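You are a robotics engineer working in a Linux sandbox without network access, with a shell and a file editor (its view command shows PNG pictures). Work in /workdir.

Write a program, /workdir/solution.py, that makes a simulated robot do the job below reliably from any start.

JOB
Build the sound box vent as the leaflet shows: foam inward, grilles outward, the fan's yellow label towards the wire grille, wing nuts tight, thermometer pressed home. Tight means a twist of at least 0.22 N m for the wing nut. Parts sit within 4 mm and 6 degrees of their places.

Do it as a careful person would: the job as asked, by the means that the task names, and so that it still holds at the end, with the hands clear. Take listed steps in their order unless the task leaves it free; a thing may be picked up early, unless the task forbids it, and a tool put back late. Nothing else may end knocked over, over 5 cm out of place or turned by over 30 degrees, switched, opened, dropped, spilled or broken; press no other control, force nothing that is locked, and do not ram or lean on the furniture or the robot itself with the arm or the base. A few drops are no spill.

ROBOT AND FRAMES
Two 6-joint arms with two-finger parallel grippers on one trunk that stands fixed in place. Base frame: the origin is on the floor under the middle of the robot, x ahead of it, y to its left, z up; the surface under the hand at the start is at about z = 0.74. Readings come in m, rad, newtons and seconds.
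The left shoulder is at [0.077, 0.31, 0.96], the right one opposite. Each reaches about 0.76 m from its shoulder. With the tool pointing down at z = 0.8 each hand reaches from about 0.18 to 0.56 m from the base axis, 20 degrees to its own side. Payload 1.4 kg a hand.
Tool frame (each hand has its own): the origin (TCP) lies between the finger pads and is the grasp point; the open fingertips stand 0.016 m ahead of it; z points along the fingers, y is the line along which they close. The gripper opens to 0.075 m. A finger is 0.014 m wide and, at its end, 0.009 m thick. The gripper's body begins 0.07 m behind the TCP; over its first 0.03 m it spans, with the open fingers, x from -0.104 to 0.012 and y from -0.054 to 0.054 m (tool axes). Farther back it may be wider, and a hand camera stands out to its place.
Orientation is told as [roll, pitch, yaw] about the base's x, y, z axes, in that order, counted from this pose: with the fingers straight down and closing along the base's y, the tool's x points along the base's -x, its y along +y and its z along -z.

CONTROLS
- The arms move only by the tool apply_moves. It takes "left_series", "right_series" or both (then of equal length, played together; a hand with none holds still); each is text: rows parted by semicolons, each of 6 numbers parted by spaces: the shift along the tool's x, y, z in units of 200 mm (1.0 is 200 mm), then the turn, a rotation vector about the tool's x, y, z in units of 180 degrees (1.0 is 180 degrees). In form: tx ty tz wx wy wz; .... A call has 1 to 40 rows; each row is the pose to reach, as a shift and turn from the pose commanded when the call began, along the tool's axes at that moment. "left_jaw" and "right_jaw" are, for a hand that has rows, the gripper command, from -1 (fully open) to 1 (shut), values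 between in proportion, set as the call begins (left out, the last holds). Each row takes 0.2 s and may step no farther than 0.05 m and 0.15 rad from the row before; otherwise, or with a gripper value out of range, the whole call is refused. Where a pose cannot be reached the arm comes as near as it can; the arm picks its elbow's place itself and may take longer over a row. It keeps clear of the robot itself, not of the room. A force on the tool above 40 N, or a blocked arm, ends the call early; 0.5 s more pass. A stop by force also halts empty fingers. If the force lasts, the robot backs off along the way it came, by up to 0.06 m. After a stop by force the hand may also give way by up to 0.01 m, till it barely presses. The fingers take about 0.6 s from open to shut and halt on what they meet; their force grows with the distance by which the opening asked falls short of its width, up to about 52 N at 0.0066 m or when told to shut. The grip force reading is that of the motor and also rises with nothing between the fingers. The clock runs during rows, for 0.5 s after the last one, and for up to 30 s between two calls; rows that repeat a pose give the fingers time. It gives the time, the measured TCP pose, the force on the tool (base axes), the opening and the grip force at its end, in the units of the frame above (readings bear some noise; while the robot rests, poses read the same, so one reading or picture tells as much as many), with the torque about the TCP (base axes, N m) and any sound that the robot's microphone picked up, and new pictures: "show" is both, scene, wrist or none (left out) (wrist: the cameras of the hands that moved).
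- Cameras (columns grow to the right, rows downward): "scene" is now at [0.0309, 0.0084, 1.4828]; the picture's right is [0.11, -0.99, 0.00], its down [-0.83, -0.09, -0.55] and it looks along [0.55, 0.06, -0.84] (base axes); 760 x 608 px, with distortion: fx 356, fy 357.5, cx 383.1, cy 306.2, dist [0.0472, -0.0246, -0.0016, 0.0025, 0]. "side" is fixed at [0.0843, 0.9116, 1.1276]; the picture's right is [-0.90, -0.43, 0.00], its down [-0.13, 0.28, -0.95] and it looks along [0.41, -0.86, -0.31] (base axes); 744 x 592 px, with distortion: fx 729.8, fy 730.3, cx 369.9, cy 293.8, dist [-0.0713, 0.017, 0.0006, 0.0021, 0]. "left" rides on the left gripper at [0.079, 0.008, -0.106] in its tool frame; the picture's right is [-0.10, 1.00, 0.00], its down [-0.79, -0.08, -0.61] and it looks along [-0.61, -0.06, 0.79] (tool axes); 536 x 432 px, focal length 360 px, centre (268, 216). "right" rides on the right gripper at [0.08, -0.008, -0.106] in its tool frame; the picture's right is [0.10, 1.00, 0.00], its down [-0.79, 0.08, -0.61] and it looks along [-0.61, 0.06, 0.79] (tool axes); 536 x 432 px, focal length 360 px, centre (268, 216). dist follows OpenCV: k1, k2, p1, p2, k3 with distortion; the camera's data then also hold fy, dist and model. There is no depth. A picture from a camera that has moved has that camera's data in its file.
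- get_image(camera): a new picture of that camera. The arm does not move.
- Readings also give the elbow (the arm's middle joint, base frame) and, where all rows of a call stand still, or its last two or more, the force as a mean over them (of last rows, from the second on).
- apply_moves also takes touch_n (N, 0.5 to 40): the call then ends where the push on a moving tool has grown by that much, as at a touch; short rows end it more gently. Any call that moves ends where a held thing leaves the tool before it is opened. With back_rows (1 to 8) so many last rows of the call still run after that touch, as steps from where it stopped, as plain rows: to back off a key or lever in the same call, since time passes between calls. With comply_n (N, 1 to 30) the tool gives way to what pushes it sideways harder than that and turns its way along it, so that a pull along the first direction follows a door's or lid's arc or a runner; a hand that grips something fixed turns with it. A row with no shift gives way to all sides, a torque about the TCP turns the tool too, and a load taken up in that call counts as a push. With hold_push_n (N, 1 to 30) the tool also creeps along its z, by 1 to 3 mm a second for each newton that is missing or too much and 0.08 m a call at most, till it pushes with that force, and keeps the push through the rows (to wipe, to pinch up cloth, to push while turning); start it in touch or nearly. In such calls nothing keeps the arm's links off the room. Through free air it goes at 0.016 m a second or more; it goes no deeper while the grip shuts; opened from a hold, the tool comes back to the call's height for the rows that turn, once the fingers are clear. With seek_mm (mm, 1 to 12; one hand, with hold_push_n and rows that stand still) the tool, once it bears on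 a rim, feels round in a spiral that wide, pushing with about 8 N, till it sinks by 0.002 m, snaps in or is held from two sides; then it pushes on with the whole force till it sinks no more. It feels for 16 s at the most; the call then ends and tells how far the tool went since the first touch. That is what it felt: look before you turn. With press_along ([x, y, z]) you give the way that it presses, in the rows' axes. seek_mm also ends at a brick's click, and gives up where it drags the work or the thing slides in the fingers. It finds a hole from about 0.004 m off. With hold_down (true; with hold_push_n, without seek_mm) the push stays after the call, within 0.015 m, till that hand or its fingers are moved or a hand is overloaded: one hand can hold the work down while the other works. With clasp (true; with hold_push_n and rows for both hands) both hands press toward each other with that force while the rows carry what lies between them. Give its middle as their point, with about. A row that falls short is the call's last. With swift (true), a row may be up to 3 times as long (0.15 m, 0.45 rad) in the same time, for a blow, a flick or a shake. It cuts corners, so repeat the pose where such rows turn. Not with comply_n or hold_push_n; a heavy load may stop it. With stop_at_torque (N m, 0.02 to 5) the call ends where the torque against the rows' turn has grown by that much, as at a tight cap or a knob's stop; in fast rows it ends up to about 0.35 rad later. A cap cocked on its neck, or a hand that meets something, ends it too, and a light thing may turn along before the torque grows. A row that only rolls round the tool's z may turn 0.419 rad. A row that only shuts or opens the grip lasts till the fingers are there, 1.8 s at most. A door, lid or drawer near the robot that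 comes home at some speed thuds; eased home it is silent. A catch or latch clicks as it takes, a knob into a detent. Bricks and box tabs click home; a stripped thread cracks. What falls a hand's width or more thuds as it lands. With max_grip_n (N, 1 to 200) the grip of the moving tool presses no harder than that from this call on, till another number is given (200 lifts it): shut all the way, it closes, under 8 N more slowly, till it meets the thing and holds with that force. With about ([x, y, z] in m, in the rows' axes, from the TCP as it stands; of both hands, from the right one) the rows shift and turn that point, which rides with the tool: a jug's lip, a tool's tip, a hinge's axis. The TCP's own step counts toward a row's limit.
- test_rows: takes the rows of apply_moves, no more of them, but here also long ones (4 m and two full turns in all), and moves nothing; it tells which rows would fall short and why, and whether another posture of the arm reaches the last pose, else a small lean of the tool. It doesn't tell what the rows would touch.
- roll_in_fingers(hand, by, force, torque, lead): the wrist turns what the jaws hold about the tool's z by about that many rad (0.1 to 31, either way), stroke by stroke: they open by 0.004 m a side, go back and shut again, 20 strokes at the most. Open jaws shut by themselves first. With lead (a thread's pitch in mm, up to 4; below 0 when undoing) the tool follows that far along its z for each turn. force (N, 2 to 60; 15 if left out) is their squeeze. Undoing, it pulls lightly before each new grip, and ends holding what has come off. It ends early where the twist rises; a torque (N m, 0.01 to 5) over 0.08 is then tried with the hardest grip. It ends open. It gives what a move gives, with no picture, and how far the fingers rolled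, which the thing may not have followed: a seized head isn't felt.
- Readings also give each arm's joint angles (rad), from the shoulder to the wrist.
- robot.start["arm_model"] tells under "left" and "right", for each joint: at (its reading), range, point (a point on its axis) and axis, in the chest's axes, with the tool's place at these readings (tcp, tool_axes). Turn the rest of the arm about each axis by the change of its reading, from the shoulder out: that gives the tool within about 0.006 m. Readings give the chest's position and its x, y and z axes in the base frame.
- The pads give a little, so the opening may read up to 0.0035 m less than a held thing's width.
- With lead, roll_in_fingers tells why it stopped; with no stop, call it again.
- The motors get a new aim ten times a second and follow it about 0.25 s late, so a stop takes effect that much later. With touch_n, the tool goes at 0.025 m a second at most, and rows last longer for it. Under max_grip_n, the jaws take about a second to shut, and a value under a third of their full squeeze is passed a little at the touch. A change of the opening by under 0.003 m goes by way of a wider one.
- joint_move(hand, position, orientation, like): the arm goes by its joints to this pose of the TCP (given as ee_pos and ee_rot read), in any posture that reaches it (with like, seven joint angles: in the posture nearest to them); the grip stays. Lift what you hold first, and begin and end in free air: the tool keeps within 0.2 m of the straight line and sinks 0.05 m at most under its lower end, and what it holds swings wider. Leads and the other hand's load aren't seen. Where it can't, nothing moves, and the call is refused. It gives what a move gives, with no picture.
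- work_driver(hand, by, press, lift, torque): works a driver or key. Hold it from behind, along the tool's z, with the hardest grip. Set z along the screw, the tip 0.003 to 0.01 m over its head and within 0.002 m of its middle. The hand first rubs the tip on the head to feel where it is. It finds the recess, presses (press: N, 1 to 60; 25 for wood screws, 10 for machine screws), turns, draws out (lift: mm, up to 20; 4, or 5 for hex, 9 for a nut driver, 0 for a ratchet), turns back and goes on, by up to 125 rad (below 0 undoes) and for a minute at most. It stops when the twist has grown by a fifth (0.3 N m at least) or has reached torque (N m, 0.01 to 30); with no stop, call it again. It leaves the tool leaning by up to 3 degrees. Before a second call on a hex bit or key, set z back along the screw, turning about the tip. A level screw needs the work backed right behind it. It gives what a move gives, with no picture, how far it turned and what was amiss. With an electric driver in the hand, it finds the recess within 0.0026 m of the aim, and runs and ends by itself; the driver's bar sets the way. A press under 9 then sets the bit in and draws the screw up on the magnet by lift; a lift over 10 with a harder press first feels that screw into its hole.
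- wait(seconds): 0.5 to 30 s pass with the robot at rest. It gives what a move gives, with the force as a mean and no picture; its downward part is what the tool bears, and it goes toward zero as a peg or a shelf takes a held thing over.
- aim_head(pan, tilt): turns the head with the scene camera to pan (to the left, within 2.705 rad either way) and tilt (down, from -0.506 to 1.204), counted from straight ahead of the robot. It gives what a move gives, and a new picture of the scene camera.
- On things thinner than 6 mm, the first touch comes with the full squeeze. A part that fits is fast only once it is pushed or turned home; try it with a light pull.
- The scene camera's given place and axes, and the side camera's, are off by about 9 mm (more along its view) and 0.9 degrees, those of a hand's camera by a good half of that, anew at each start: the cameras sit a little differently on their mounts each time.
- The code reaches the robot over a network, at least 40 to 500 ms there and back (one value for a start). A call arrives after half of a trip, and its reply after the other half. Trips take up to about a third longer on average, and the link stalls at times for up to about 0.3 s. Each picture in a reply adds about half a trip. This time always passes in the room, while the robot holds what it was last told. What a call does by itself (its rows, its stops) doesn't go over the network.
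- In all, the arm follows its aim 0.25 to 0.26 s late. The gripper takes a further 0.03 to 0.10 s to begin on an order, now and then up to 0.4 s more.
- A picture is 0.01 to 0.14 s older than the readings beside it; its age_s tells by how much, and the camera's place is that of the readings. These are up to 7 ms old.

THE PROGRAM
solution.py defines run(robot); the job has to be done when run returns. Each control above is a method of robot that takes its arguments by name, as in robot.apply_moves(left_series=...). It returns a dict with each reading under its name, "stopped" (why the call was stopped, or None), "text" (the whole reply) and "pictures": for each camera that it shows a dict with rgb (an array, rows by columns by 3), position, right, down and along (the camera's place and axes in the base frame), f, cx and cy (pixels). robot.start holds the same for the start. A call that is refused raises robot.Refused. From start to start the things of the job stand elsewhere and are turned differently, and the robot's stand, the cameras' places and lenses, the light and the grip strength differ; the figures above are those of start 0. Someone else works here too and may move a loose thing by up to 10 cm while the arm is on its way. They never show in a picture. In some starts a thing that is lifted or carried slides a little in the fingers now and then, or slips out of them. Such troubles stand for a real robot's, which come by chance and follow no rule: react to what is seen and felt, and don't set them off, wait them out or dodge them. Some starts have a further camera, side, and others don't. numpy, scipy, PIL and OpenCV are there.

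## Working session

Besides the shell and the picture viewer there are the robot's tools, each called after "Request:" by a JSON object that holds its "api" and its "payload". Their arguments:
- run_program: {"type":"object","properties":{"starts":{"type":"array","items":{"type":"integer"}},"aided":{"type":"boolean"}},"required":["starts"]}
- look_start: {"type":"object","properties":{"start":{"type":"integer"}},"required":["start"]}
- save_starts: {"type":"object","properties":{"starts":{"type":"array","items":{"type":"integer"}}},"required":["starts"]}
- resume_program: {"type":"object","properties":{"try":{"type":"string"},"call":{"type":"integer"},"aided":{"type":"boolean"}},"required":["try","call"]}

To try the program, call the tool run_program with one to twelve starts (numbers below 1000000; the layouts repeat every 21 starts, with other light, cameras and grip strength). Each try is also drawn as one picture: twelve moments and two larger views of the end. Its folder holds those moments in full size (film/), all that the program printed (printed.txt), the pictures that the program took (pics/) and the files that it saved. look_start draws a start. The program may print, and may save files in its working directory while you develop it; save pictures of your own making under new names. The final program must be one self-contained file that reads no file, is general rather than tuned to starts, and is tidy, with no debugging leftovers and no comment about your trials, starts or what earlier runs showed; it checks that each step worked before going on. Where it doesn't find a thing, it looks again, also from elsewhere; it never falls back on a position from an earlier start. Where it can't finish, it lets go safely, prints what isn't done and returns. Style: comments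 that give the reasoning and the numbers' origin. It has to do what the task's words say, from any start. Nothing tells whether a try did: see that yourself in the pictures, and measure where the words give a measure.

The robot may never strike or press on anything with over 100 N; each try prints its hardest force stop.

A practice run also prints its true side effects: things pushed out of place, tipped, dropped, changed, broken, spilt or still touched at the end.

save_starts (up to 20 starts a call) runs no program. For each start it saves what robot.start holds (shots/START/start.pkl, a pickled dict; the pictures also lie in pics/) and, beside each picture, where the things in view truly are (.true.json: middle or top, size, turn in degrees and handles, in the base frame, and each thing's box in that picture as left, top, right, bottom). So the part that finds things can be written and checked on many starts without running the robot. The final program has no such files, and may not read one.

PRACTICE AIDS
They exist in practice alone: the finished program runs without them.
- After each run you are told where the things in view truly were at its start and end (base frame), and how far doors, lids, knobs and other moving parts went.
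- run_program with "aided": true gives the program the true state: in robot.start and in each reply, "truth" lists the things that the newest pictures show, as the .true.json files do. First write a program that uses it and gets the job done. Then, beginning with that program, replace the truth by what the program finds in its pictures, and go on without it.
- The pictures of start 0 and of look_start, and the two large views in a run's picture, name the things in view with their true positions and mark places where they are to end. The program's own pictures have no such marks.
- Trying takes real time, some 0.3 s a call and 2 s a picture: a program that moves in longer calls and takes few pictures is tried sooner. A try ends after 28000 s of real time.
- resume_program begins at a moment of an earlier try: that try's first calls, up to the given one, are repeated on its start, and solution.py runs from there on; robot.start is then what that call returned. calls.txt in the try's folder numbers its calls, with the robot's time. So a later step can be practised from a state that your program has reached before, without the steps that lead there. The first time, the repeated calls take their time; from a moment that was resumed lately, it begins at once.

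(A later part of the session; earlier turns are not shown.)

```bash
cd /workdir; cat dev/k7.py; cat dev/xlog.py
```

```text
PITCH = 0.001
# The job asks for 0.22 N m; the reading holds up to 0.1 N m of the wrist's own friction, and some noise.
# A buffer that is turned along adds about as much again.
TIGHT, BUFFER_DRAG = 0.4, 0.1
# A nut slides 7.5 mm on to its stud before the thread takes, and meets its buffer a little over 12 half turns later.
NUT_START, FREE_HALF_TURNS = STUD_TOP - 7.5, 11


class Winder:
    """A hand that turns one nut clockwise by its hub, in half turns, since the wings repeat so and the wrist has little more."""

    def __init__(self, nut, seat):
        self.nut, self.seat, self.half_turns, self.angle = nut, seat, 0, 0.0

    def note(self, sigma):
        """Tell the belief how far down its stud the nut has come, and how it is turned."""
        sunk = (self.half_turns + self.angle / math.pi) * PITCH / 2
        self.nut.put(self.seat.parent, self.seat.T @ flat_pose(0, 0, -sunk, -self.angle), sigma)

    def begin(self, arm):
        """Start from where the hand has the nut. Of the arm's errors only the joints' offsets tell in a turn; the rest drop out."""
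        ways = grips("nut").pose
        grip = ways[np.abs(ways - inv(self.nut.pose) @ arm.pose).sum((1, 2)).argmin()]
        self.arm, self.offsets, self.axis = arm, arm.offsets, inv(arm.pose) @ pose(self.nut.pose[:3, 3])
        self.centred = pose(inv(grip)[:3, 3], self.axis[:3, :3])
        self.start = fk(arm.name, arm.q + self.offsets) @ self.axis @ flat_pose(0, 0, self.half_turns * PITCH / 2, self.angle)
        self.note(SEATED)
        # How much higher than planned the hand is to close, and how far it sags below its aim.
        arm.held, self.higher, self.sag = None, 0.0, 0.0

    def turn_to(self, angle, step, pause=0, **options):
        """After a pause of so many rows, turn the hand in rows of that step, as deep as the thread leads.
        Returns the torque at rest, or None if the turn was stopped."""
        arm, angles = self.arm, np.linspace(self.angle, angle, 1 + max(1, math.ceil(abs(angle - self.angle) / step - 1e-6)))[1:]
        level = self.higher - (self.half_turns + 0.5) * PITCH / 2
        path = ik(arm.name, self.start @ flat_pose(0, 0, level + self.sag, -angles) @ inv(self.axis), self.offsets)[0]
        # The wrist follows about half a row later than the rest of the arm.
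        path[:-1, 3:] += 0.5 * np.diff(path[:, 3:], axis=0)
        reply = arm.follow([arm.q] * pause + list(path), learn=False, swift=step > 0.15, **options)
        at = inv(self.start) @ fk(arm.name, arm.q + self.offsets) @ self.axis
        reached = (1 - yaw_of(at)) % (2 * math.pi) - 1
        say("   twist", self.half_turns, angle / DEG, reached / DEG, reply["t"], (at[:3, 3] - level * Z) * 1e3, self.higher * 1e3, arm.force, np.array(reply[arm.name + "_wrist_torque"]) * 100, arm.width * 1e3)
        self.angle = reached if reply["stopped"] else angle
        if arm.jaw:
            self.sag = np.clip(self.sag + 0.7 * (level - at[2, 3]), -0.003, 0.005)
        elif not 0.008 < arm.width < 0.023:
            raise Trouble("the fingers have lost the nut")
        return None if reply["stopped"] else reply[arm.name + "_wrist_torque"][2]

    def regrip(self):
        """Go back round the wings with open fingers, and take the hub anew, in the middle of the pads."""
        arm, self.axis = self.arm, self.centred
        self.half_turns += 1
        for _ in range(3):
            self.turn_to(0, 0.35, 2, jaw=0.056)
            arm.set_jaw(0)
            if 0.011 < arm.width < 0.017:
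                return
            # Fingers that stand wider than the hub have caught the buffer below it; narrower, they are too high.
            say("   regrip", arm.width * 1e3)
            self.higher = np.clip(self.higher + 0.0015 * np.sign(arm.width - 0.014), -0.003, 0.003)
        if not 0.008 < arm.width < 0.023:
            raise Trouble("the fingers do not find the nut")

    def advance(self, by, step, **options):
        if self.angle > math.pi - 0.01:
            self.regrip()
        return self.turn_to(min(self.angle + by, math.pi), step, **options)

    def run_down(self):
        while self.half_turns + self.angle / math.pi < FREE_HALF_TURNS - 0.01:
            # A stop may come of a mere jolt; the torque at rest tells.
            if self.advance(math.pi, 0.29, stop_at_torque=0.3) is None and (self.advance(2 * DEG, 0.07) or 0) > 0.2:
                return

    def tighten(self):
        # A stop comes 0.3 s late and the wrist gives 0.18 N m a degree, so the hand turns slowly; since the
        # torque reads true only at rest, it goes on in small steps from the first sign of resistance.
        fine, limit = 1, self.half_turns + 14
        while self.half_turns < limit:
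            torque = self.advance(2 * DEG, 0.07) if fine else self.advance(60 * DEG, 0.03, stop_at_torque=0.2)
            if fine and torque is not None and torque > TIGHT + BUFFER_DRAG * (self.arm.width > 0.017):
                say("   tight", self.half_turns, self.angle / DEG, torque)
                return
            fine = 8 if torque is None or torque > 0.2 else max(fine - 1, 0)
        raise Trouble("the nut does not get tight")


class Job(Hands):
    def survey(self):
        for name, arm in self.arms.items():
            raised = up(max(0, 0.97 - arm.pose[2, 3])) @ arm.pose
            arm.follow([ik(name, raised)[0], ik(name, park_pose(name))[0]], jaw=OPENING)
        self.rig.call("aim_head", pan=0.0, tilt=0.95)
        self.room.survey(self.rig.picture("scene"))
        self.floor, self.lid, self.seated, self.winders = self.room.things["floor"][0], self.room.things["lid"][0], {}, {}

    def calibrate(self):
        for name in ("right", "left"):
            arm = self.arms[name]
            for point, far in ((self.floor.pose[:3, 3], 0.34), (self.room.things["tray" if name == "right" else "rack"][0].pose[:3, 3], 0.3)):
                self.view(arm, point, far)
                self.glance(arm)
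        self.room.place_table()

    def draw_near(self):
        """The lid can come no nearer than the floor lets it, and an upright hand can turn a nut only within 0.46 m of its arm's root."""
        def farthest(T):
            studs = carry(T, np.insert(np.array(STUDS) * MM, 2, 0, axis=1))
            return np.min([np.linalg.norm((studs - arm_root(hand))[..., :2], axis=-1) for hand in SIDE], 0).max(-1)

        def price(T):
            return 40 * T[:, 0, 3] + 150 * np.maximum(farthest(T) - 0.445, 0) + 5 * np.abs(T[:, 0, 0]) + 10 * np.abs(T[:, 1, 3] - y)

        for attempt in range(4):
            with contextlib.suppress(Trouble):
                if attempt:
                    self.locate(self.floor)
                x, y = self.floor.pose[:2, 3]
                if x + 0.16 * abs(self.floor.pose[0, 0]) > 0.39 or farthest(self.floor.pose) > 0.46:
                    self.drag(self.floor, np.arange(min(x, 0.36), x + 0.001, 0.005), y + np.arange(-5, 6) * 0.01, np.arange(81, 100, 3) * DEG, price)
                return
            self.recover()
        self.locate(self.floor)

    def seats(self, kind, k, both=False):
        x, y, yaw = SEATS[kind][k]
        return [Seat(self.floor, place(x, y, yaw + a), TAB * MM, -0.0065 * (kind == "wall")) for a in ((0, 180) if both else (0,))]

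    def panel(self, thing, seats):
        self.bring(thing, seats)
        self.seated[thing] = seats

    def inner(self, kind, k):
        """Of several alike, the nearest goes first, which clears the way to the farther ones."""
        waiting = [thing for thing in self.room.things[kind] if thing not in self.seated]
        thing = min(waiting, key=lambda thing: (thing.parent is None, middle(thing)[0]))
        self.panel(thing, self.seats(kind, k, kind in ("baffle", "filter")))

    def inspect(self):
        """A panel that was nudged may stay leaning in its slot, by 12 degrees, or be tipped out. Look at each, and seat such a one anew."""
        waiting = dict.fromkeys(self.seated, 0.0)
        for look in range(6):
            if not waiting:
                return
            point = np.mean([middle(thing) for thing in list(waiting)[:None if look < 2 else 1]], 0)
            arm = self.arms["left" if (point[1] > 0) == (look % 2 == 0) else "right"]
            self.view(arm, point, 0.3, variety=0.1 * look)
            picture = self.glance(arm)
            for thing in list(waiting):
                saved, seat, shares = self.world.save(), thing.pose, []
                for sigma in (SEATED, spread(1, 2, 7, 2)):
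                    self.world.restore(saved)
                    thing.loosen(sigma)
                    shares.append(fit(self.world, picture, [thing], tries=100))
                say("   inspect", thing.name, shares, gap(seat, thing.pose)[:3] * 1e3, gap(seat, thing.pose)[3:] / DEG)
                if shares[1] > max(shares[0] + 0.15, 0.45) and not sits(thing, seat, spread(3.5, 3, 4.5, 5)):
                    self.bring(thing, self.seated[thing])
                    break
                self.world.restore(saved)
                waiting[thing] = max(waiting[thing], shares[0])
                if shares[0] > 0.4:
                    del waiting[thing]
        # Even the black fan shows a fifth of its edges in some view; an empty slot passes for a tenth at most.
        for thing, share in waiting.items():
            if share < 0.18:
                thing.sure = False
                self.bring(thing, self.seated[thing])

    def wall(self, k):
        self.inspect()
        near = min(self.seats("wall", 0) + self.seats("wall", 1), key=lambda seat: seat.pose[0, 3] * (1 - 2 * k))
        self.panel(self.room.things["wall"][k], [near])

    def close_lid(self):
        self.inspect()
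        seat = Seat(self.floor, place(0, 0, 0, TALL), (STUD_TOP - TALL) * MM)
        raked = True
        for attempt in range(8):
            with contextlib.suppress(Trouble):
                if not self.lid.sure:
                    self.locate(self.lid)
                # At full stretch a hand aims badly, so the lid is first drawn near, and a strained grip is taken only in the end.
                arm, grip, _ = Planner(self.room, self.lid).leg([seat], self.rests(self.lid)) or [None] * 3
                say("   elbow", arm and arm.solve(skewed(self.lid, self.lid.pose @ grip.pose, grip.skew))[0][2] / DEG)
                if arm and arm.solve(skewed(self.lid, self.lid.pose @ grip.pose, grip.skew))[0][2] > (42 - 3 * attempt) * DEG:
                    break
                (x, y), self.lid.sure, raked = self.lid.pose[:2, 3], False, not raked
                if raked or not self.drag(self.lid, np.arange(0.48, x - 0.01, 0.005), y + np.arange(-4, 5) * 0.01, [yaw_of(self.floor.pose)],
                                          lambda T: 40 * T[:, 0, 3] - 10 * np.abs(T[:, 1, 3]), 6):
                    raked = True
                    self.rake(self.lid)
            self.recover()
        self.bring(self.lid, [seat])

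    def studs(self, thing, height, twist=0.0):
        """Seats on each stud that waits for such a part, with the part's foot that high above the floor."""
        def bears(kind, at):
            return any(other is not thing and other.parent is self.floor and np.allclose(other.T[:2, 3] / MM, at, atol=20) for other in self.room.things[kind])

        return [Seat(self.floor, place(*at, yaw, height), (STUD_TOP - height) * MM, twist=twist)
                for at in STUDS if not bears(thing.name, at) and (thing.name == "buffer" or bears("buffer", at))
                for yaw in range(0, 360, 20 if twist else 360)]

    def buffer(self, k):
        buffer = self.room.things["buffer"][k]
        self.bring(buffer, self.studs(buffer, TALL + LID))

    def screw(self, work, k):
        """Work on a nut, which is first brought to a stud if it is not on one."""
        nut = self.room.things["nut"][k]
        for _ in range(3):
            if nut not in self.winders:
                self.winders[nut] = Winder(nut, self.bring(nut, self.studs(nut, NUT_START, -math.pi), self.lower))
            if self.wind(self.winders[nut], work):
                return
            del self.winders[nut]
            nut.hang(None, np.zeros(6))
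            nut.sure = False
        raise Trouble("a wing nut does not stay on its stud")

    def wind(self, winder, work):
        """Take a nut on its stud, work on it and let go; after trouble, look at it and begin anew. False if it is not there."""
        for attempt in range(5):
            try:
                arm = self.holder()
                if not arm:
                    arm, grip, _ = Planner(self.room, winder.nut, variety=attempt).leg([winder.seat]) or [None] * 3
                    if not arm:
                        raise Trouble("no hand can turn the nut")
                    self.take(arm, winder.nut, grip)
                winder.begin(arm)
                work(winder)
                arm.relax()
                arm.set_jaw(0.056)
                arm.lift(0.035)
                self.floor.loosen(spread(2, 0, 0, 1), True)
                if self.read_wings(arm, winder):
                    return True
            except Trouble as trouble:
                say("  TROUBLE", trouble, self.rig.robot.n)
                self.floor.loosen(spread(4, 0, 0, 1.5), True)
                self.recover()
            if not self.find_wings(winder):
                return False
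        raise Trouble("a wing nut cannot be turned")

    def find_wings(self, winder):
        for look in range(4):
            with contextlib.suppress(Trouble):
                if look == 2:
                    self.review()
                winder.note(SEATED)
                arm = self.arms["left" if middle(winder.nut)[1] > 0 else "right"]
                self.view(arm, middle(winder.nut), 0.18, variety=0.1)
                if self.read_wings(arm, winder):
                    return True
        return False

    def read_wings(self, arm, winder):
        """See whether a nut is on its stud, and how it is turned: the hub slips in the pads until the wings bear on them."""
        nut, done = winder.nut, winder.half_turns * math.pi + winder.angle
        winder.note(SEATED)
        picture, T = self.glance(arm, nut), nut.pose
        merit = hunt(self.world, picture, nut, T @ flat_pose(0, 0, 0, np.arange(-15, 15) * 6 * DEG), spread(1, 2, 0.5, 4))
        say("   wings", merit, *self.world.note, gap(T, nut.pose)[:3] * 1e3, gap(T, nut.pose)[3:] / DEG)
        snap(self, picture, nut)  # DEV
        there = merit > 0.4 and sits(nut, T, spread(4, 8, 15, 1))
        if there:
            # A half turn that is all but done counts as done, so that the next grip has the whole range before it.
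            turns, angle = divmod(done - wrap(yaw_of(inv(T) @ nut.pose), math.pi) + 0.15, math.pi)
            winder.half_turns, winder.angle = int(turns), angle - 0.15
        winder.note(SEATED)
        tell(self, nut)  # DEV
        tell(self, self.lid)  # DEV
        return there

    def thermometer(self):
        """Stand its stem in the lid's hole, as deep as the grip allows, and push it home with the fingertips."""
        thing = self.room.things["thermometer"][0]
        seats = [Seat(self.lid, place(*PROBE_HOLE, yaw, LID + out), (30 - out) * MM, cost=out / 10) for out in (8, 18) for yaw in range(0, 360, 30)]
        # The arm gives about 1.4 mm for each newton, so these aims below the dial press with some 10, 20 and 28 N.
        for push in (0.015, 0.028, 0.04):
            if not (thing.sure and thing.parent is self.lid):
                self.bring(thing, seats)
            try:
                if self.press_home(thing, push):
                    return
            except Trouble as trouble:
                say("  TROUBLE", trouble, self.rig.robot.n)
                thing.sure = False
                self.recover()
        raise Trouble("the thermometer does not go home")

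    def press_home(self, thing, push):
        """Press on the dial with the shut fingers. True if it is heard to snap in, or is seen to lie on the lid."""
        home = place(*PROBE_HOLE, 0, LID)
        thing.loosen(spread(0, 5, 0, 0))
        tips = self.lid.pose @ home @ up(0.0098) @ np.array([tip_pinch(heading(a), tilt) for a in range(0, 360, 20) for tilt in (0, 12, 24)])
        options = [(strain(np.minimum(*arm.solve(up(np.array([[-push], [0.04]])) @ tips)[1])) + 3 * tips[:, 2, 2], arm) for arm in self.arms.values()]
        cost, arm = min(options, key=lambda option: option[0].min())
        grip, arm.jaw = inv(self.lid.pose) @ tips[cost.argmin()], 0.002
        self.travel(arm, up(0.04) @ self.lid.pose @ grip)
        self.glance(arm, thing)
        arm.home_in(up(0.025) @ self.lid.pose @ grip, 0.002, tries=2)
        reply = arm.glide(up(-push) @ self.lid.pose @ grip, step=0.005, learn=False)
        say("   pushed", gap(self.lid.pose @ grip, arm.pose)[:3] * 1e3, arm.force)
        arm.relax()
        arm.lift(0.04)
        thing.put(self.lid, home, spread(0.5, 4, 1, 0))
        if "snap" in str(reply.get("heard")):
            return True
        self.view(arm, middle(thing), 0.2, [1, 0, -0.7])
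        self.sight(arm, thing)
        say("   lies", thing.T[:3, 3] * 1e3)
        return thing.T[2, 3] - home[2, 3] < 0.0025

    def steps(self):
        """The leaflet's steps in their order, as (what it brings about, what to call)."""
        def each(name, step, order):
            return [(f"{name} {n + 1} of {len(order)}", functools.partial(step, k)) for n, k in enumerate(order)]

        return [("parts found", self.survey), ("cameras matched", self.calibrate), ("floor set ready", self.draw_near),
                *each("baffle", functools.partial(self.inner, "baffle"), (2, 1, 0)),
                *[(kind, functools.partial(self.inner, kind, 0)) for kind in ("fan", "filter", "louvre", "grille")],
                *each("side wall", self.wall, (0, 1)), ("lid", self.close_lid), *each("buffer", self.buffer, range(4)),
                # The studs stand outside the walls, so one tight nut alone would lever the lid up: all four go on loosely first.
                *each("wing nut started", functools.partial(self.screw, Winder.run_down), range(4)),
                *each("wing nut tight", functools.partial(self.screw, Winder.tighten), (3, 2, 1, 0)),
                # The lid may settle under the later nuts, which would slacken the first two.
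                *each("wing nut still tight", functools.partial(self.screw, Winder.tighten), (3, 2)),
                ("thermometer", self.thermometer)]

    def attempt(self, name, step):
        """Do a step; if it fails, put everything down, look round, and do it once more. True if it worked."""
        for again in (False, True):
            try:
                if again:
                    self.give_up()
                    self.review()
                step()
                return True
            except (Trouble, ArithmeticError, LookupError, ValueError) as trouble:
                say("FAILED", traceback.format_exc()[-700:])  # DEV
                print(f"{name}: {trouble}")
        return False


def run(robot):
    job = Job(robot)
    undone = dict(job.steps())
    try:
        for name, step in job.steps():
            if job.attempt(name, step):
                del undone[name]
            elif "tight" not in name:
                # Each part goes on top of those before it; only a nut that is not tight is in nothing's way.
                break
    except TimeoutError as trouble:
        print(f"Stopped: {trouble}.")
    finally:
        print(f"Not done: {', '.join(undone)}." if undone else "The vent is built.")
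        job.rig.deadline = np.inf
        job.give_up()


# ---- development only ----
import pickle, time, traceback, io, zlib, types, os
np.set_printoptions(suppress=True, linewidth=250, precision=2)
def _f(x):
    if isinstance(x, (float, np.floating)): return '%.4g' % x if abs(x) < .1 else '%.2f' % x
    if isinstance(x, np.ndarray): return '[' + ' '.join('%.1f' % v for v in x.ravel()) + ']'
    if isinstance(x, (tuple, list)): return '(' + ' '.join(map(_f, x)) + ')'
    return str(x)
def say(*a):
    with open('out.txt', 'a') as f: print(*map(_f, a), file=f)
class Logged:
    def __init__(s, robot, n=0):
        s.r = robot; s.start = robot.start; s.Refused = robot.Refused; s.n = n; s.cap = 1e9; s.truth = {}; s.log = []; s.note(robot.start)
    def note(s, o):
        s.t = o.get('t', getattr(s, '__dict__').get('t', 0))
        if 'truth' in o and o.get('pictures'): s.truth = o['truth']
    def __getattr__(s, name):
        def f(**k):
            if s.t > s.cap: raise RuntimeError('step takes too long')
            s.n += 1; o = getattr(s.r, name)(**k); s.note(o)
            s.log.append((s.n, name, k, {a: b for a, b in o.items() if a != 'pictures'}))
            if o.get('pictures'): s.pic = o['pictures']
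            for key in o:
                if 'reach' in key or 'sound' in key or 'heard' in key or key == 'stopped' and o[key]: say('   !!', s.n, key, str(o[key])[:150])
            return o
        return f
_known = lambda: {**{'shape ' + k: v for k, v in SHAPES.items()}, **{k: v for k, v in globals().items() if isinstance(v, type) and v.__module__ == Rig.__module__}}
def dumps(job):
    ids = {id(v): k for k, v in _known().items()}; ids[id(job.rig.robot)] = 'robot'
    class P(pickle.Pickler):
        def persistent_id(s, o): return ids.get(id(o))
    b = io.BytesIO(); P(b).dump(job); return zlib.compress(b.getvalue(), 1)
def loads(b, robot=None):
    known = _known(); known['robot'] = robot or 'robot'
    class U(pickle.Unpickler):
        def persistent_load(s, k): return known[k]
    return U(io.BytesIO(zlib.decompress(b))).load()
def snap(job, picture, thing=None):
    R = job.rig.robot; cam = [k for k, a in job.arms.items() if a.camera is picture.camera] or ['scene']
    open('snap_%03d.pkl' % R.n, 'wb').write(pickle.dumps((cam[0], {k: cv2.imencode('.png', v)[1] if k == 'rgb' else v for k, v in R.pic[cam[0]].items()}, dumps(job))))
    say('      @%d' % R.n) if thing is None else None
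NAMES = dict(floor='vent floor', lid='vent lid', baffle='foam baffle', fan='cooling fan', filter='blue dust filter', louvre='louvre panel', grille='wire grille panel', wall='side wall', buffer='rubber buffer', nut='wing nut', thermometer='thermometer')
def tell(job, thing):
    tr = [t for t in job.rig.robot.truth if NAMES[thing.name] in t['name']]
    if tr:
        c = carry(thing.pose, thing.shape.centre); t = min(tr, key=lambda t: np.linalg.norm(t['centre'] - c))
        say('   truth', thing.name, np.array(t['centre']) * 1e3, t['yaw'], t['tilt'], 'belief off', (c - t['centre']) * 1e3)
STEP_CAP = 750
_run, _attempt = run, Job.attempt
def attempt(job, name, step):
    R = job.rig.robot; k = [n for n, _ in job.steps()].index(name)
    if MODE != 'full' and k and k not in MODE: return True
    say('== step', k, name, 'call', R.n, 'cpu', time.process_time(), 't', R.t)
    job.rig.deadline = min(PATIENCE, R.t + STEP_CAP)
    return _attempt(job, name, step)
Job.attempt = attempt
def run(robot):
    R = Logged(robot)
    try:
        _run(R)
        say('== end call', R.n, 't', R.t)
    except Exception:
        say(traceback.format_exc()); raise
    finally:
        pickle.dump(R.log, open('log.pkl', 'wb'))
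```

```bash
cd /workdir; cat dev/k3.py
```

```text
# ---------------------------------------------------------------------------------------------
# Keeping clear: boxes against boxes.

def boxes(placed):
    """The poses and half sizes of all boxes of these (poses, shape) pairs."""
    return (np.concatenate([T[..., None, :, :] @ shape.frames for T, shape in placed], -3),
            np.vstack([shape.halves for _, shape in placed]))


def clearance(movers, obstacles, cap=0.04):
    """For each of a row of poses of the moving boxes, their distance from the obstacles, up to `cap`
    (by separating axes, so never overstated; below zero where they overlap)."""
    (frames, half), (back, size) = movers, (inv(obstacles[0]), obstacles[1])
    local = frames[..., :3, 3] @ back[:, :3, :3].reshape(-1, 3).T + back[:, :3, 3].ravel()
    beyond = np.maximum(np.abs(local) - size.ravel(), 0) ** 2
    reach = (np.linalg.norm(half, axis=1)[:, None] + cap) ** 2
    row, mover, other = np.nonzero(beyond[..., 0::3] + beyond[..., 1::3] + beyond[..., 2::3] < reach)
    D = back[other] @ frames[row, mover]
    R = D[:, :3, :3]
    own, fixed = np.swapaxes(R, 1, 2), np.broadcast_to(np.eye(3), R.shape)
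    axes = unit(np.concatenate([fixed, own, np.cross(fixed[:, :, None], own[:, None]).reshape(-1, 9, 3)], 1) + 1e-9)
    apart = np.abs(axes @ D[:, :3, 3:]) - np.abs(axes) @ size[other][..., None] - np.abs(axes @ R) @ half[mover][..., None]
    result = np.full(len(frames), cap)
    np.minimum.at(result, row, apart.max((1, 2), initial=-1))
    return result


# ---------------------------------------------------------------------------------------------
# The arms: where they truly are, and how to bring them to a pose in spite of friction.

OPENING = 0.075
# A finger's cross-sections as the hand's camera shows them: height, front, back, inner and outer face (mm).
FINGER = [(15.6, 8.3, -4.2, 0, 0.6), (9.3, 6.1, -11.1, 0, 4.1), (-9.6, 6.6, -27.2, 0.6, 6.7),
          (-49.9, 6.8, -61, 3.1, 23.2)]


def finger_shape(side):
    rings = [np.array([[f, side * i, z], [b, side * i, z], [f, side * o, z], [b, side * (i + o) / 2, z]])
             for z, f, b, i, o in FINGER]
    return Shape(*[(DARK, np.vstack(pair)) for pair in zip(rings, rings[1:])],
                 box(OTHER, (-88, 10), (2 * side, 27 * side), (-69, -48)))


def finger_bulk(side):
    """The same outline in steps, and at least as thick as the description has the finger's end."""
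    return Shape(*[box(OTHER, (back, 8), (0, side * thick), z) for z, back, thick in (
        ((13, 16), -5, 8), ((8, 13), -11, 8), ((1, 8), -18, 8), ((-10, 1), -27, 8), ((-23, -10), -38, 12), ((-36, -23), -50, 18),
        ((-49, -36), -61, 23), ((-69, -49), -88, 27))])


FINGER_BULK = [finger_bulk(1), finger_bulk(-1)]
HAND_SHAPE = Shape(box(OTHER, (-104, 12), 112, (-100, -66)), rod(OTHER, 66, (-200, -100), (-44, 0), sides=8))
LINK_SHAPES = [None, Shape(box(OTHER, 70, 70, (40, 220)), box(OTHER, 110, 110, (220, 300))), Shape(box(OTHER, (-40, 280), 84, (-45, 55))),
               Shape(box(OTHER, (-40, 100), 72, (-110, 30))), None, None]
CAMERA_SHAPE = Shape(box(OTHER, 34, 34, (-32, -2)), box(OTHER, 14, (0, 75), (-70, -20)))
# What each joint's reading may be off by, and how far it rests short of its command (degrees).
JOINT_ERROR = np.array([0.9, 0.8, 0.8, 3.0, 2.0, 4.0]) * DEG
FRICTION = np.array([0.33, 1.25, 0.85, 0.65, 0.65, 0.75]) * DEG
# The joints' stiffness (N m/rad) and the lid's weight (N), from how far the joints give under it: 20 mm in all, at a long reach.
STIFFNESS, LID_WEIGHT = np.array([80, 80, 80, 10, 10, 10]), 3.1
PLAY, JITTER = spread(3.5, 3, 0.6, 0.7), spread(0.6, 0.5, 0.12, 0.16)
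HAND_MOUNT = np.array([3 * MM, 3 * MM, 6.5 * MM, 0.3 * DEG, 0.3 * DEG, 0.3 * DEG])
# With the elbow straighter than this, the robot sets its joints some degrees off, and the tool up to 40 mm.
STRETCHED = 30 * DEG
# About how far the hand and its load travel for a radian of each joint (m).
LEVER = np.array([0.45, 0.45, 0.35, 0.28, 0.22, 0.14])
# The job takes some 2400 s; what is not done within this time (s) is most likely beyond these hands.
PATIENCE = 3300


class Trouble(Exception):
    """A step did not work; whoever catches this looks again and tries anew."""


def camera_pose(data):
    u, _, v = np.linalg.svd(np.stack([data["right"], data["down"], data["along"]], 1))
    return pose(data["position"], u @ v)


def read_pose(reply, hand):
    return pose(reply[hand + "_ee_pos"], Rotation.from_euler("xyz", reply[hand + "_ee_rot"]).as_matrix() @ DOWN)


class Arm:
    def __init__(self, rig, name):
        self.rig, self.name, self.links, world = rig, name, [], rig.world
        self.root = Node(world, "link", rig.base, None, spread(2.5, 1.5, 0, 0))
        # The readings are true to about 2 mm for a tool that points down in the middle of its range. So each joint's
        # error comes with a shift of the whole arm that cancels it there; a level tool may lie 25 mm short.
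        links = chain(name, ik(name, tool_pose([0.42, 0.31 * SIDE[name], 0.9]))[0])
        for axis, error, shape, T in zip(JOINT_AXES, JOINT_ERROR, LINK_SHAPES, links):
            self.links.append(link := Node(world, "link", (self.links or [self.root])[-1], shape=shape))
            effect = np.zeros(len(world.cov))
            effect[link.slots[3 + axis]], effect[self.root.slots[:3]] = 1, np.cross(T[:3, axis], T[:3, 3] - links[-1][:3, 3])
            world.cov += error ** 2 * np.outer(effect, effect)
        self.hand = Node(world, "hand", self.links[-1], None, PLAY, HAND_SHAPE)
        self.fingers = [Node(world, "finger", self.hand, None, np.eye(6)[1] * 0.2 * MM, finger_shape(s)) for s in (1, -1)]
        self.camera = Node(world, "camera", self.hand, None, HAND_MOUNT, CAMERA_SHAPE)
        self.grasp = Node(world, "grasp", self.hand)
        start = rig.robot.start
        self.camera.read = inv(read_pose(start, name)) @ camera_pose(start["pictures"][name])
        self.q = ik(name, read_pose(start, name))[0]
        self.command = self.q.copy()
        self.lag, self.borne = np.array([-FRICTION, FRICTION]), np.zeros(6)
        self.free_lag = self.lag.copy()
        self.held, self.jaw, self.adrift = None, OPENING, False
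        self.update(start)

    def update(self, reply):
        q = ik(self.name, read_pose(reply, self.name))[0]
        moved = np.abs(q - self.q).max()
        self.hand.fade(math.exp(-moved / (50 * DEG)), PLAY)
        self.hand.loosen(JITTER * min(moved / (0.3 * DEG), 1))
        self.q, self.width = q, reply[self.name + "_grip_width"]
        self.force = np.array(reply[self.name + "_wrist_force"])
        for node, T in zip(self.links + [self.hand], arm_links(self.name, q)):
            node.read = T
        for node, side in zip(self.fingers, (1, -1)):
            node.read = pose([0, side * self.width / 2, 0])

    @property
    def pose(self):
        return self.hand.pose

    @property
    def offsets(self):
        return np.array([rotvec(link.T[:3, :3])[axis] for link, axis in zip(self.links, JOINT_AXES)])

    def chain(self, q):
        """Where the links, and at last the tool, truly are at these joint readings."""
        *links, tool = (self.root.pose @ T for T in chain(self.name, q + self.offsets))
        return *links, tool @ self.hand.T

    @property
    def laden(self):
        """Whether the hand holds the lid; all other parts are light enough to pass for friction."""
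        return bool(self.held) and self.held.name == "lid"

    def bearing(self, q):
        """How far each joint's command must run ahead to bear the load."""
        if not self.laden:
            return np.zeros(6)
        links = self.chain(q)
        load = (links[-1] @ inv(self.pose) @ self.held.pose)[:3, 3]
        weight = LID_WEIGHT * (load[2] > TABLE_Z + 0.004)
        return weight / STIFFNESS * [link[:3, axis] @ np.cross(load - link[:3, 3], [0, 0, 1]) for link, axis in zip(links, JOINT_AXES)]

    def solve(self, T):
        """The joint readings at which the tool truly has the poses T, and the room left to the joints' ends."""
        return ik(self.name, inv(self.root.pose) @ T @ inv(self.hand.T), self.offsets)

    def parts(self, T, opening):
        """The hand's parts, as (poses, shape) pairs, with the tool at the poses T."""
        fingers = [(T @ flat_pose(0, side * opening / 2, 0, 0), shape) for side, shape in zip((1, -1), FINGER_BULK)]
        return [(T, HAND_SHAPE), (T @ self.camera.read, CAMERA_SHAPE), *fingers]

    def boxes(self, q, opening=None):
        """The boxes of the arm at a row of joint readings: as it is now, or empty with this opening."""
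        *links, T = self.chain(q)
        placed = [(link, shape) for link, shape in zip(links, LINK_SHAPES) if shape]
        if opening is None:
            opening = max(self.width, self.jaw)
            if self.held:
                placed.append((T @ inv(self.pose) @ self.held.pose, self.held.shape))
        return boxes(placed + self.parts(T, opening))

    def route(self, goal, obstacles):
        """A joint path to the goal: straight up, along the straight joint line raised over whatever
        is in its way, and straight down. On a table higher is safer, so no search is needed."""
        margin = 0.04 if self.laden else 0.025
        line = np.linspace(self.q, goal, 3 + int(np.linalg.norm((goal - self.q) * LEVER) / 0.03))
        tools, layers, stuck = self.chain(line)[-1], [line], False
        for height in np.arange(1, 19) * 0.015:
            q, room = self.solve(up(height) @ tools)
            # Where the tool cannot rise as it is turned, the shoulder alone lifts it on.
            stuck = stuck | (room < 0.005)
            layers.append(np.where(stuck[:, None], layers[-1] - np.eye(6)[1] * 0.015 / LEVER[1], q))
        layers = np.array(layers)
        room = clearance(self.boxes(layers.reshape(-1, 6)), obstacles, margin).reshape(len(layers), -1)
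        # The other hand may be overhead; then the way must stay lower.
        for top in (19, 12, 7, 3, 1):
            least = np.minimum.accumulate(room[top - 1::-1])[::-1]
            need = (least >= least[-1] - 0.001).argmax(0)
            if least[-1].min() > 0.006 and all(room[:need[k] + 1, k].min() > min(room[0, k] - 0.005, 0.003) for k in (0, -1)):
                break
        else:
            raise Trouble("no free way")
        n = np.arange(len(line))
        level = np.max([np.interp(n, [i, j], need[[i, j]], 0, 0) for i, j in itertools.combinations(n, 2)], 0)
        across = [[np.interp(level[k], range(len(layers)), joint) for joint in layers[:, k].T] for k in n]
        # The arm follows 0.25 s late, so it rests at the two corners not to cut them.
        return list(np.vstack([layers[need[0]:0:-2, 0][::-1], across[0 if need[0] else 1:], layers[need[-1]:0:-2, -1], line[-1:]]))

    def send(self, commands, jaw=None, **options):
        """Play joint commands as rows, split where a row would step too far."""
        path, limits = [self.command], np.array([0.04, 0.14]) * (3 if options.get("swift") else 1)
        for q in commands:
            for count in itertools.count(1):
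                part = np.linspace(path[-1], q, count + 1)
                poses = fk(self.name, part)
                if (np.linalg.norm(gap(poses[:-1], poses[1:]).reshape(-1, 2, 3), axis=2) <= limits).all():
                    break
            path += list(part[1:])
        if jaw is not None:
            self.jaw = jaw
            options[self.name + "_jaw"] = float(np.clip(1 - 2 * jaw / OPENING, -1, 1))
        for first in range(1, len(path), 40):
            part = np.array(path[first:first + 40])
            rows = gap(fk(self.name, self.command), fk(self.name, part)) / np.repeat([0.2, math.pi], 3)
            options[self.name + "_series"] = "; ".join(" ".join("%.6f" % v for v in row) for row in rows)
            reply = self.rig.call("apply_moves", **options)
            self.command = part[-1]
            if reply["stopped"]:
                # A stop sets the command of both arms to about where they stand.
                for arm in self.rig.arms.values():
                    arm.command, arm.borne, arm.adrift = arm.q.copy(), np.zeros(6), True
                break
            if "out of reach" in reply["text"]:
                self.resync()
        return reply

    def follow(self, path, touching=False, **options):
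        """Move the joints' readings along a path: each command runs ahead of its joint by the friction in the
        way it goes. In free air, that friction is learnt from where the joints come to rest. A tool that is
        `touching` stays behind its path, so each joint's way is then reckoned from where it stands."""
        commands, last, ahead, way = [], self.q, self.command - self.q - self.borne, np.full(6, -1)
        free = options.pop("learn", not touching)
        learn = free and min(self.q[2], path[-1][2]) > STRETCHED
        for q in path:
            since = self.q if touching else last
            moves = np.abs(q - since) > 0.04 * DEG
            way, last = np.where(moves, q > since, way), np.where(moves, q, since)
            ahead, self.borne = np.where(moves, self.lag[way, range(6)], ahead), self.bearing(last)
            commands.append(np.clip(last + ahead + self.borne, Q_LOW + 0.002, Q_HIGH - 0.002))
        reply = self.send(commands, **options)
        if reply["stopped"] and (free or "left the tool" in reply["stopped"]):
            raise Trouble(reply["stopped"])
        for j in np.flatnonzero((way >= 0) & learn):
            short = self.command[j] - self.q[j] - self.borne[j]
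            self.lag[way[j], j] += 0.4 * np.clip(short - self.lag[way[j], j], -0.6 * DEG, 0.6 * DEG)
        return reply

    def glide(self, *poses, step=0.012, **options):
        """Move the tool through these poses along straight lines."""
        path = [self.pose]
        for T in poses:
            way = gap(path[-1], T)
            count = 2 + int(max(np.linalg.norm(way[:3]) / step, np.linalg.norm(way[3:]) / 0.1))
            path += list(path[-1] @ nudge(np.linspace(0, 1, count + 1)[1:, None] * way))
        q, room = self.solve(np.array(path[1:]))
        if room.min() < -0.03:
            raise Trouble("out of reach")
        return self.follow(list(q), **options)

    def lift(self, height, **options):
        """Raise the tool by that much, or as far as it can go."""
        q, room = self.solve(up(np.linspace(0, height, 3 + int(height / 0.012))[1:]) @ self.pose)
        if room[0] > -0.01:
            self.follow(list(q[np.minimum.accumulate(room) > -0.01]), **options)

    def home_in(self, T, within, point=(0, 0, 0), tries=5):
        """Glide to T, and go on correcting until a point that rides with the tool is that near its place."""
        for _ in range(tries):
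            miss = gap(self.pose, T)
            if max(np.linalg.norm(miss[:3] + np.cross(miss[3:], point)), 0.06 * np.linalg.norm(miss[3:])) < within:
                break
            self.glide(T)

    def resync(self):
        """Make the command known again, after a stop or where the robot could not reach it."""
        T = fk(self.name, self.q)
        self.command, self.borne, self.adrift = self.q.copy(), np.zeros(6), False
        with contextlib.suppress(Trouble):
            self.rig.call("joint_move", hand=self.name, position=T[:3, 3].tolist(),
                          orientation=Rotation.from_matrix(T[:3, :3] @ DOWN).as_euler("xyz").tolist())

    def relax(self):
        """Stop pressing: command each joint into the middle of its friction."""
        self.borne = np.zeros(6)
        self.send([self.q + self.lag.mean(0)])

    def set_jaw(self, opening, **options):
        return self.send([self.command] * 2, jaw=opening, **options)


class Rig:
    """The robot and the belief about it and the room."""

    def __init__(self, robot):
        self.robot, self.world, self.time, self.deadline = robot, World(), 0.0, PATIENCE
        self.head = Node(self.world, "camera", None, None, 1.8 * HAND_MOUNT)
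        # The things are placed as the head first sees them, so its error shows as a shift of both arms.
        self.base = Node(self.world, "link", None, None, spread(10, 0.5, 0.1, 0.8))
        self.arms = {name: Arm(self, name) for name in SIDE}

    def call(self, control, **arguments):
        try:
            reply = getattr(self.robot, control)(**arguments)
        except self.robot.Refused as refusal:
            raise Trouble(f"a move was refused ({refusal})") from None
        self.time = reply.get("t", self.time)
        if "left_ee_pos" in reply:
            for arm in self.arms.values():
                arm.update(reply)
        return reply

    def picture(self, camera):
        # Every search and every new try needs a picture, and the hands are at rest for it: so this is where to give up.
        if self.time > self.deadline:
            raise TimeoutError("the job takes too long")
        data = self.call("get_image", camera=camera)["pictures"][camera]
        if camera in self.arms:
            return Picture(data, self.arms[camera].camera)
        self.head.read = camera_pose(data)
        return Picture(data, self.head)
```

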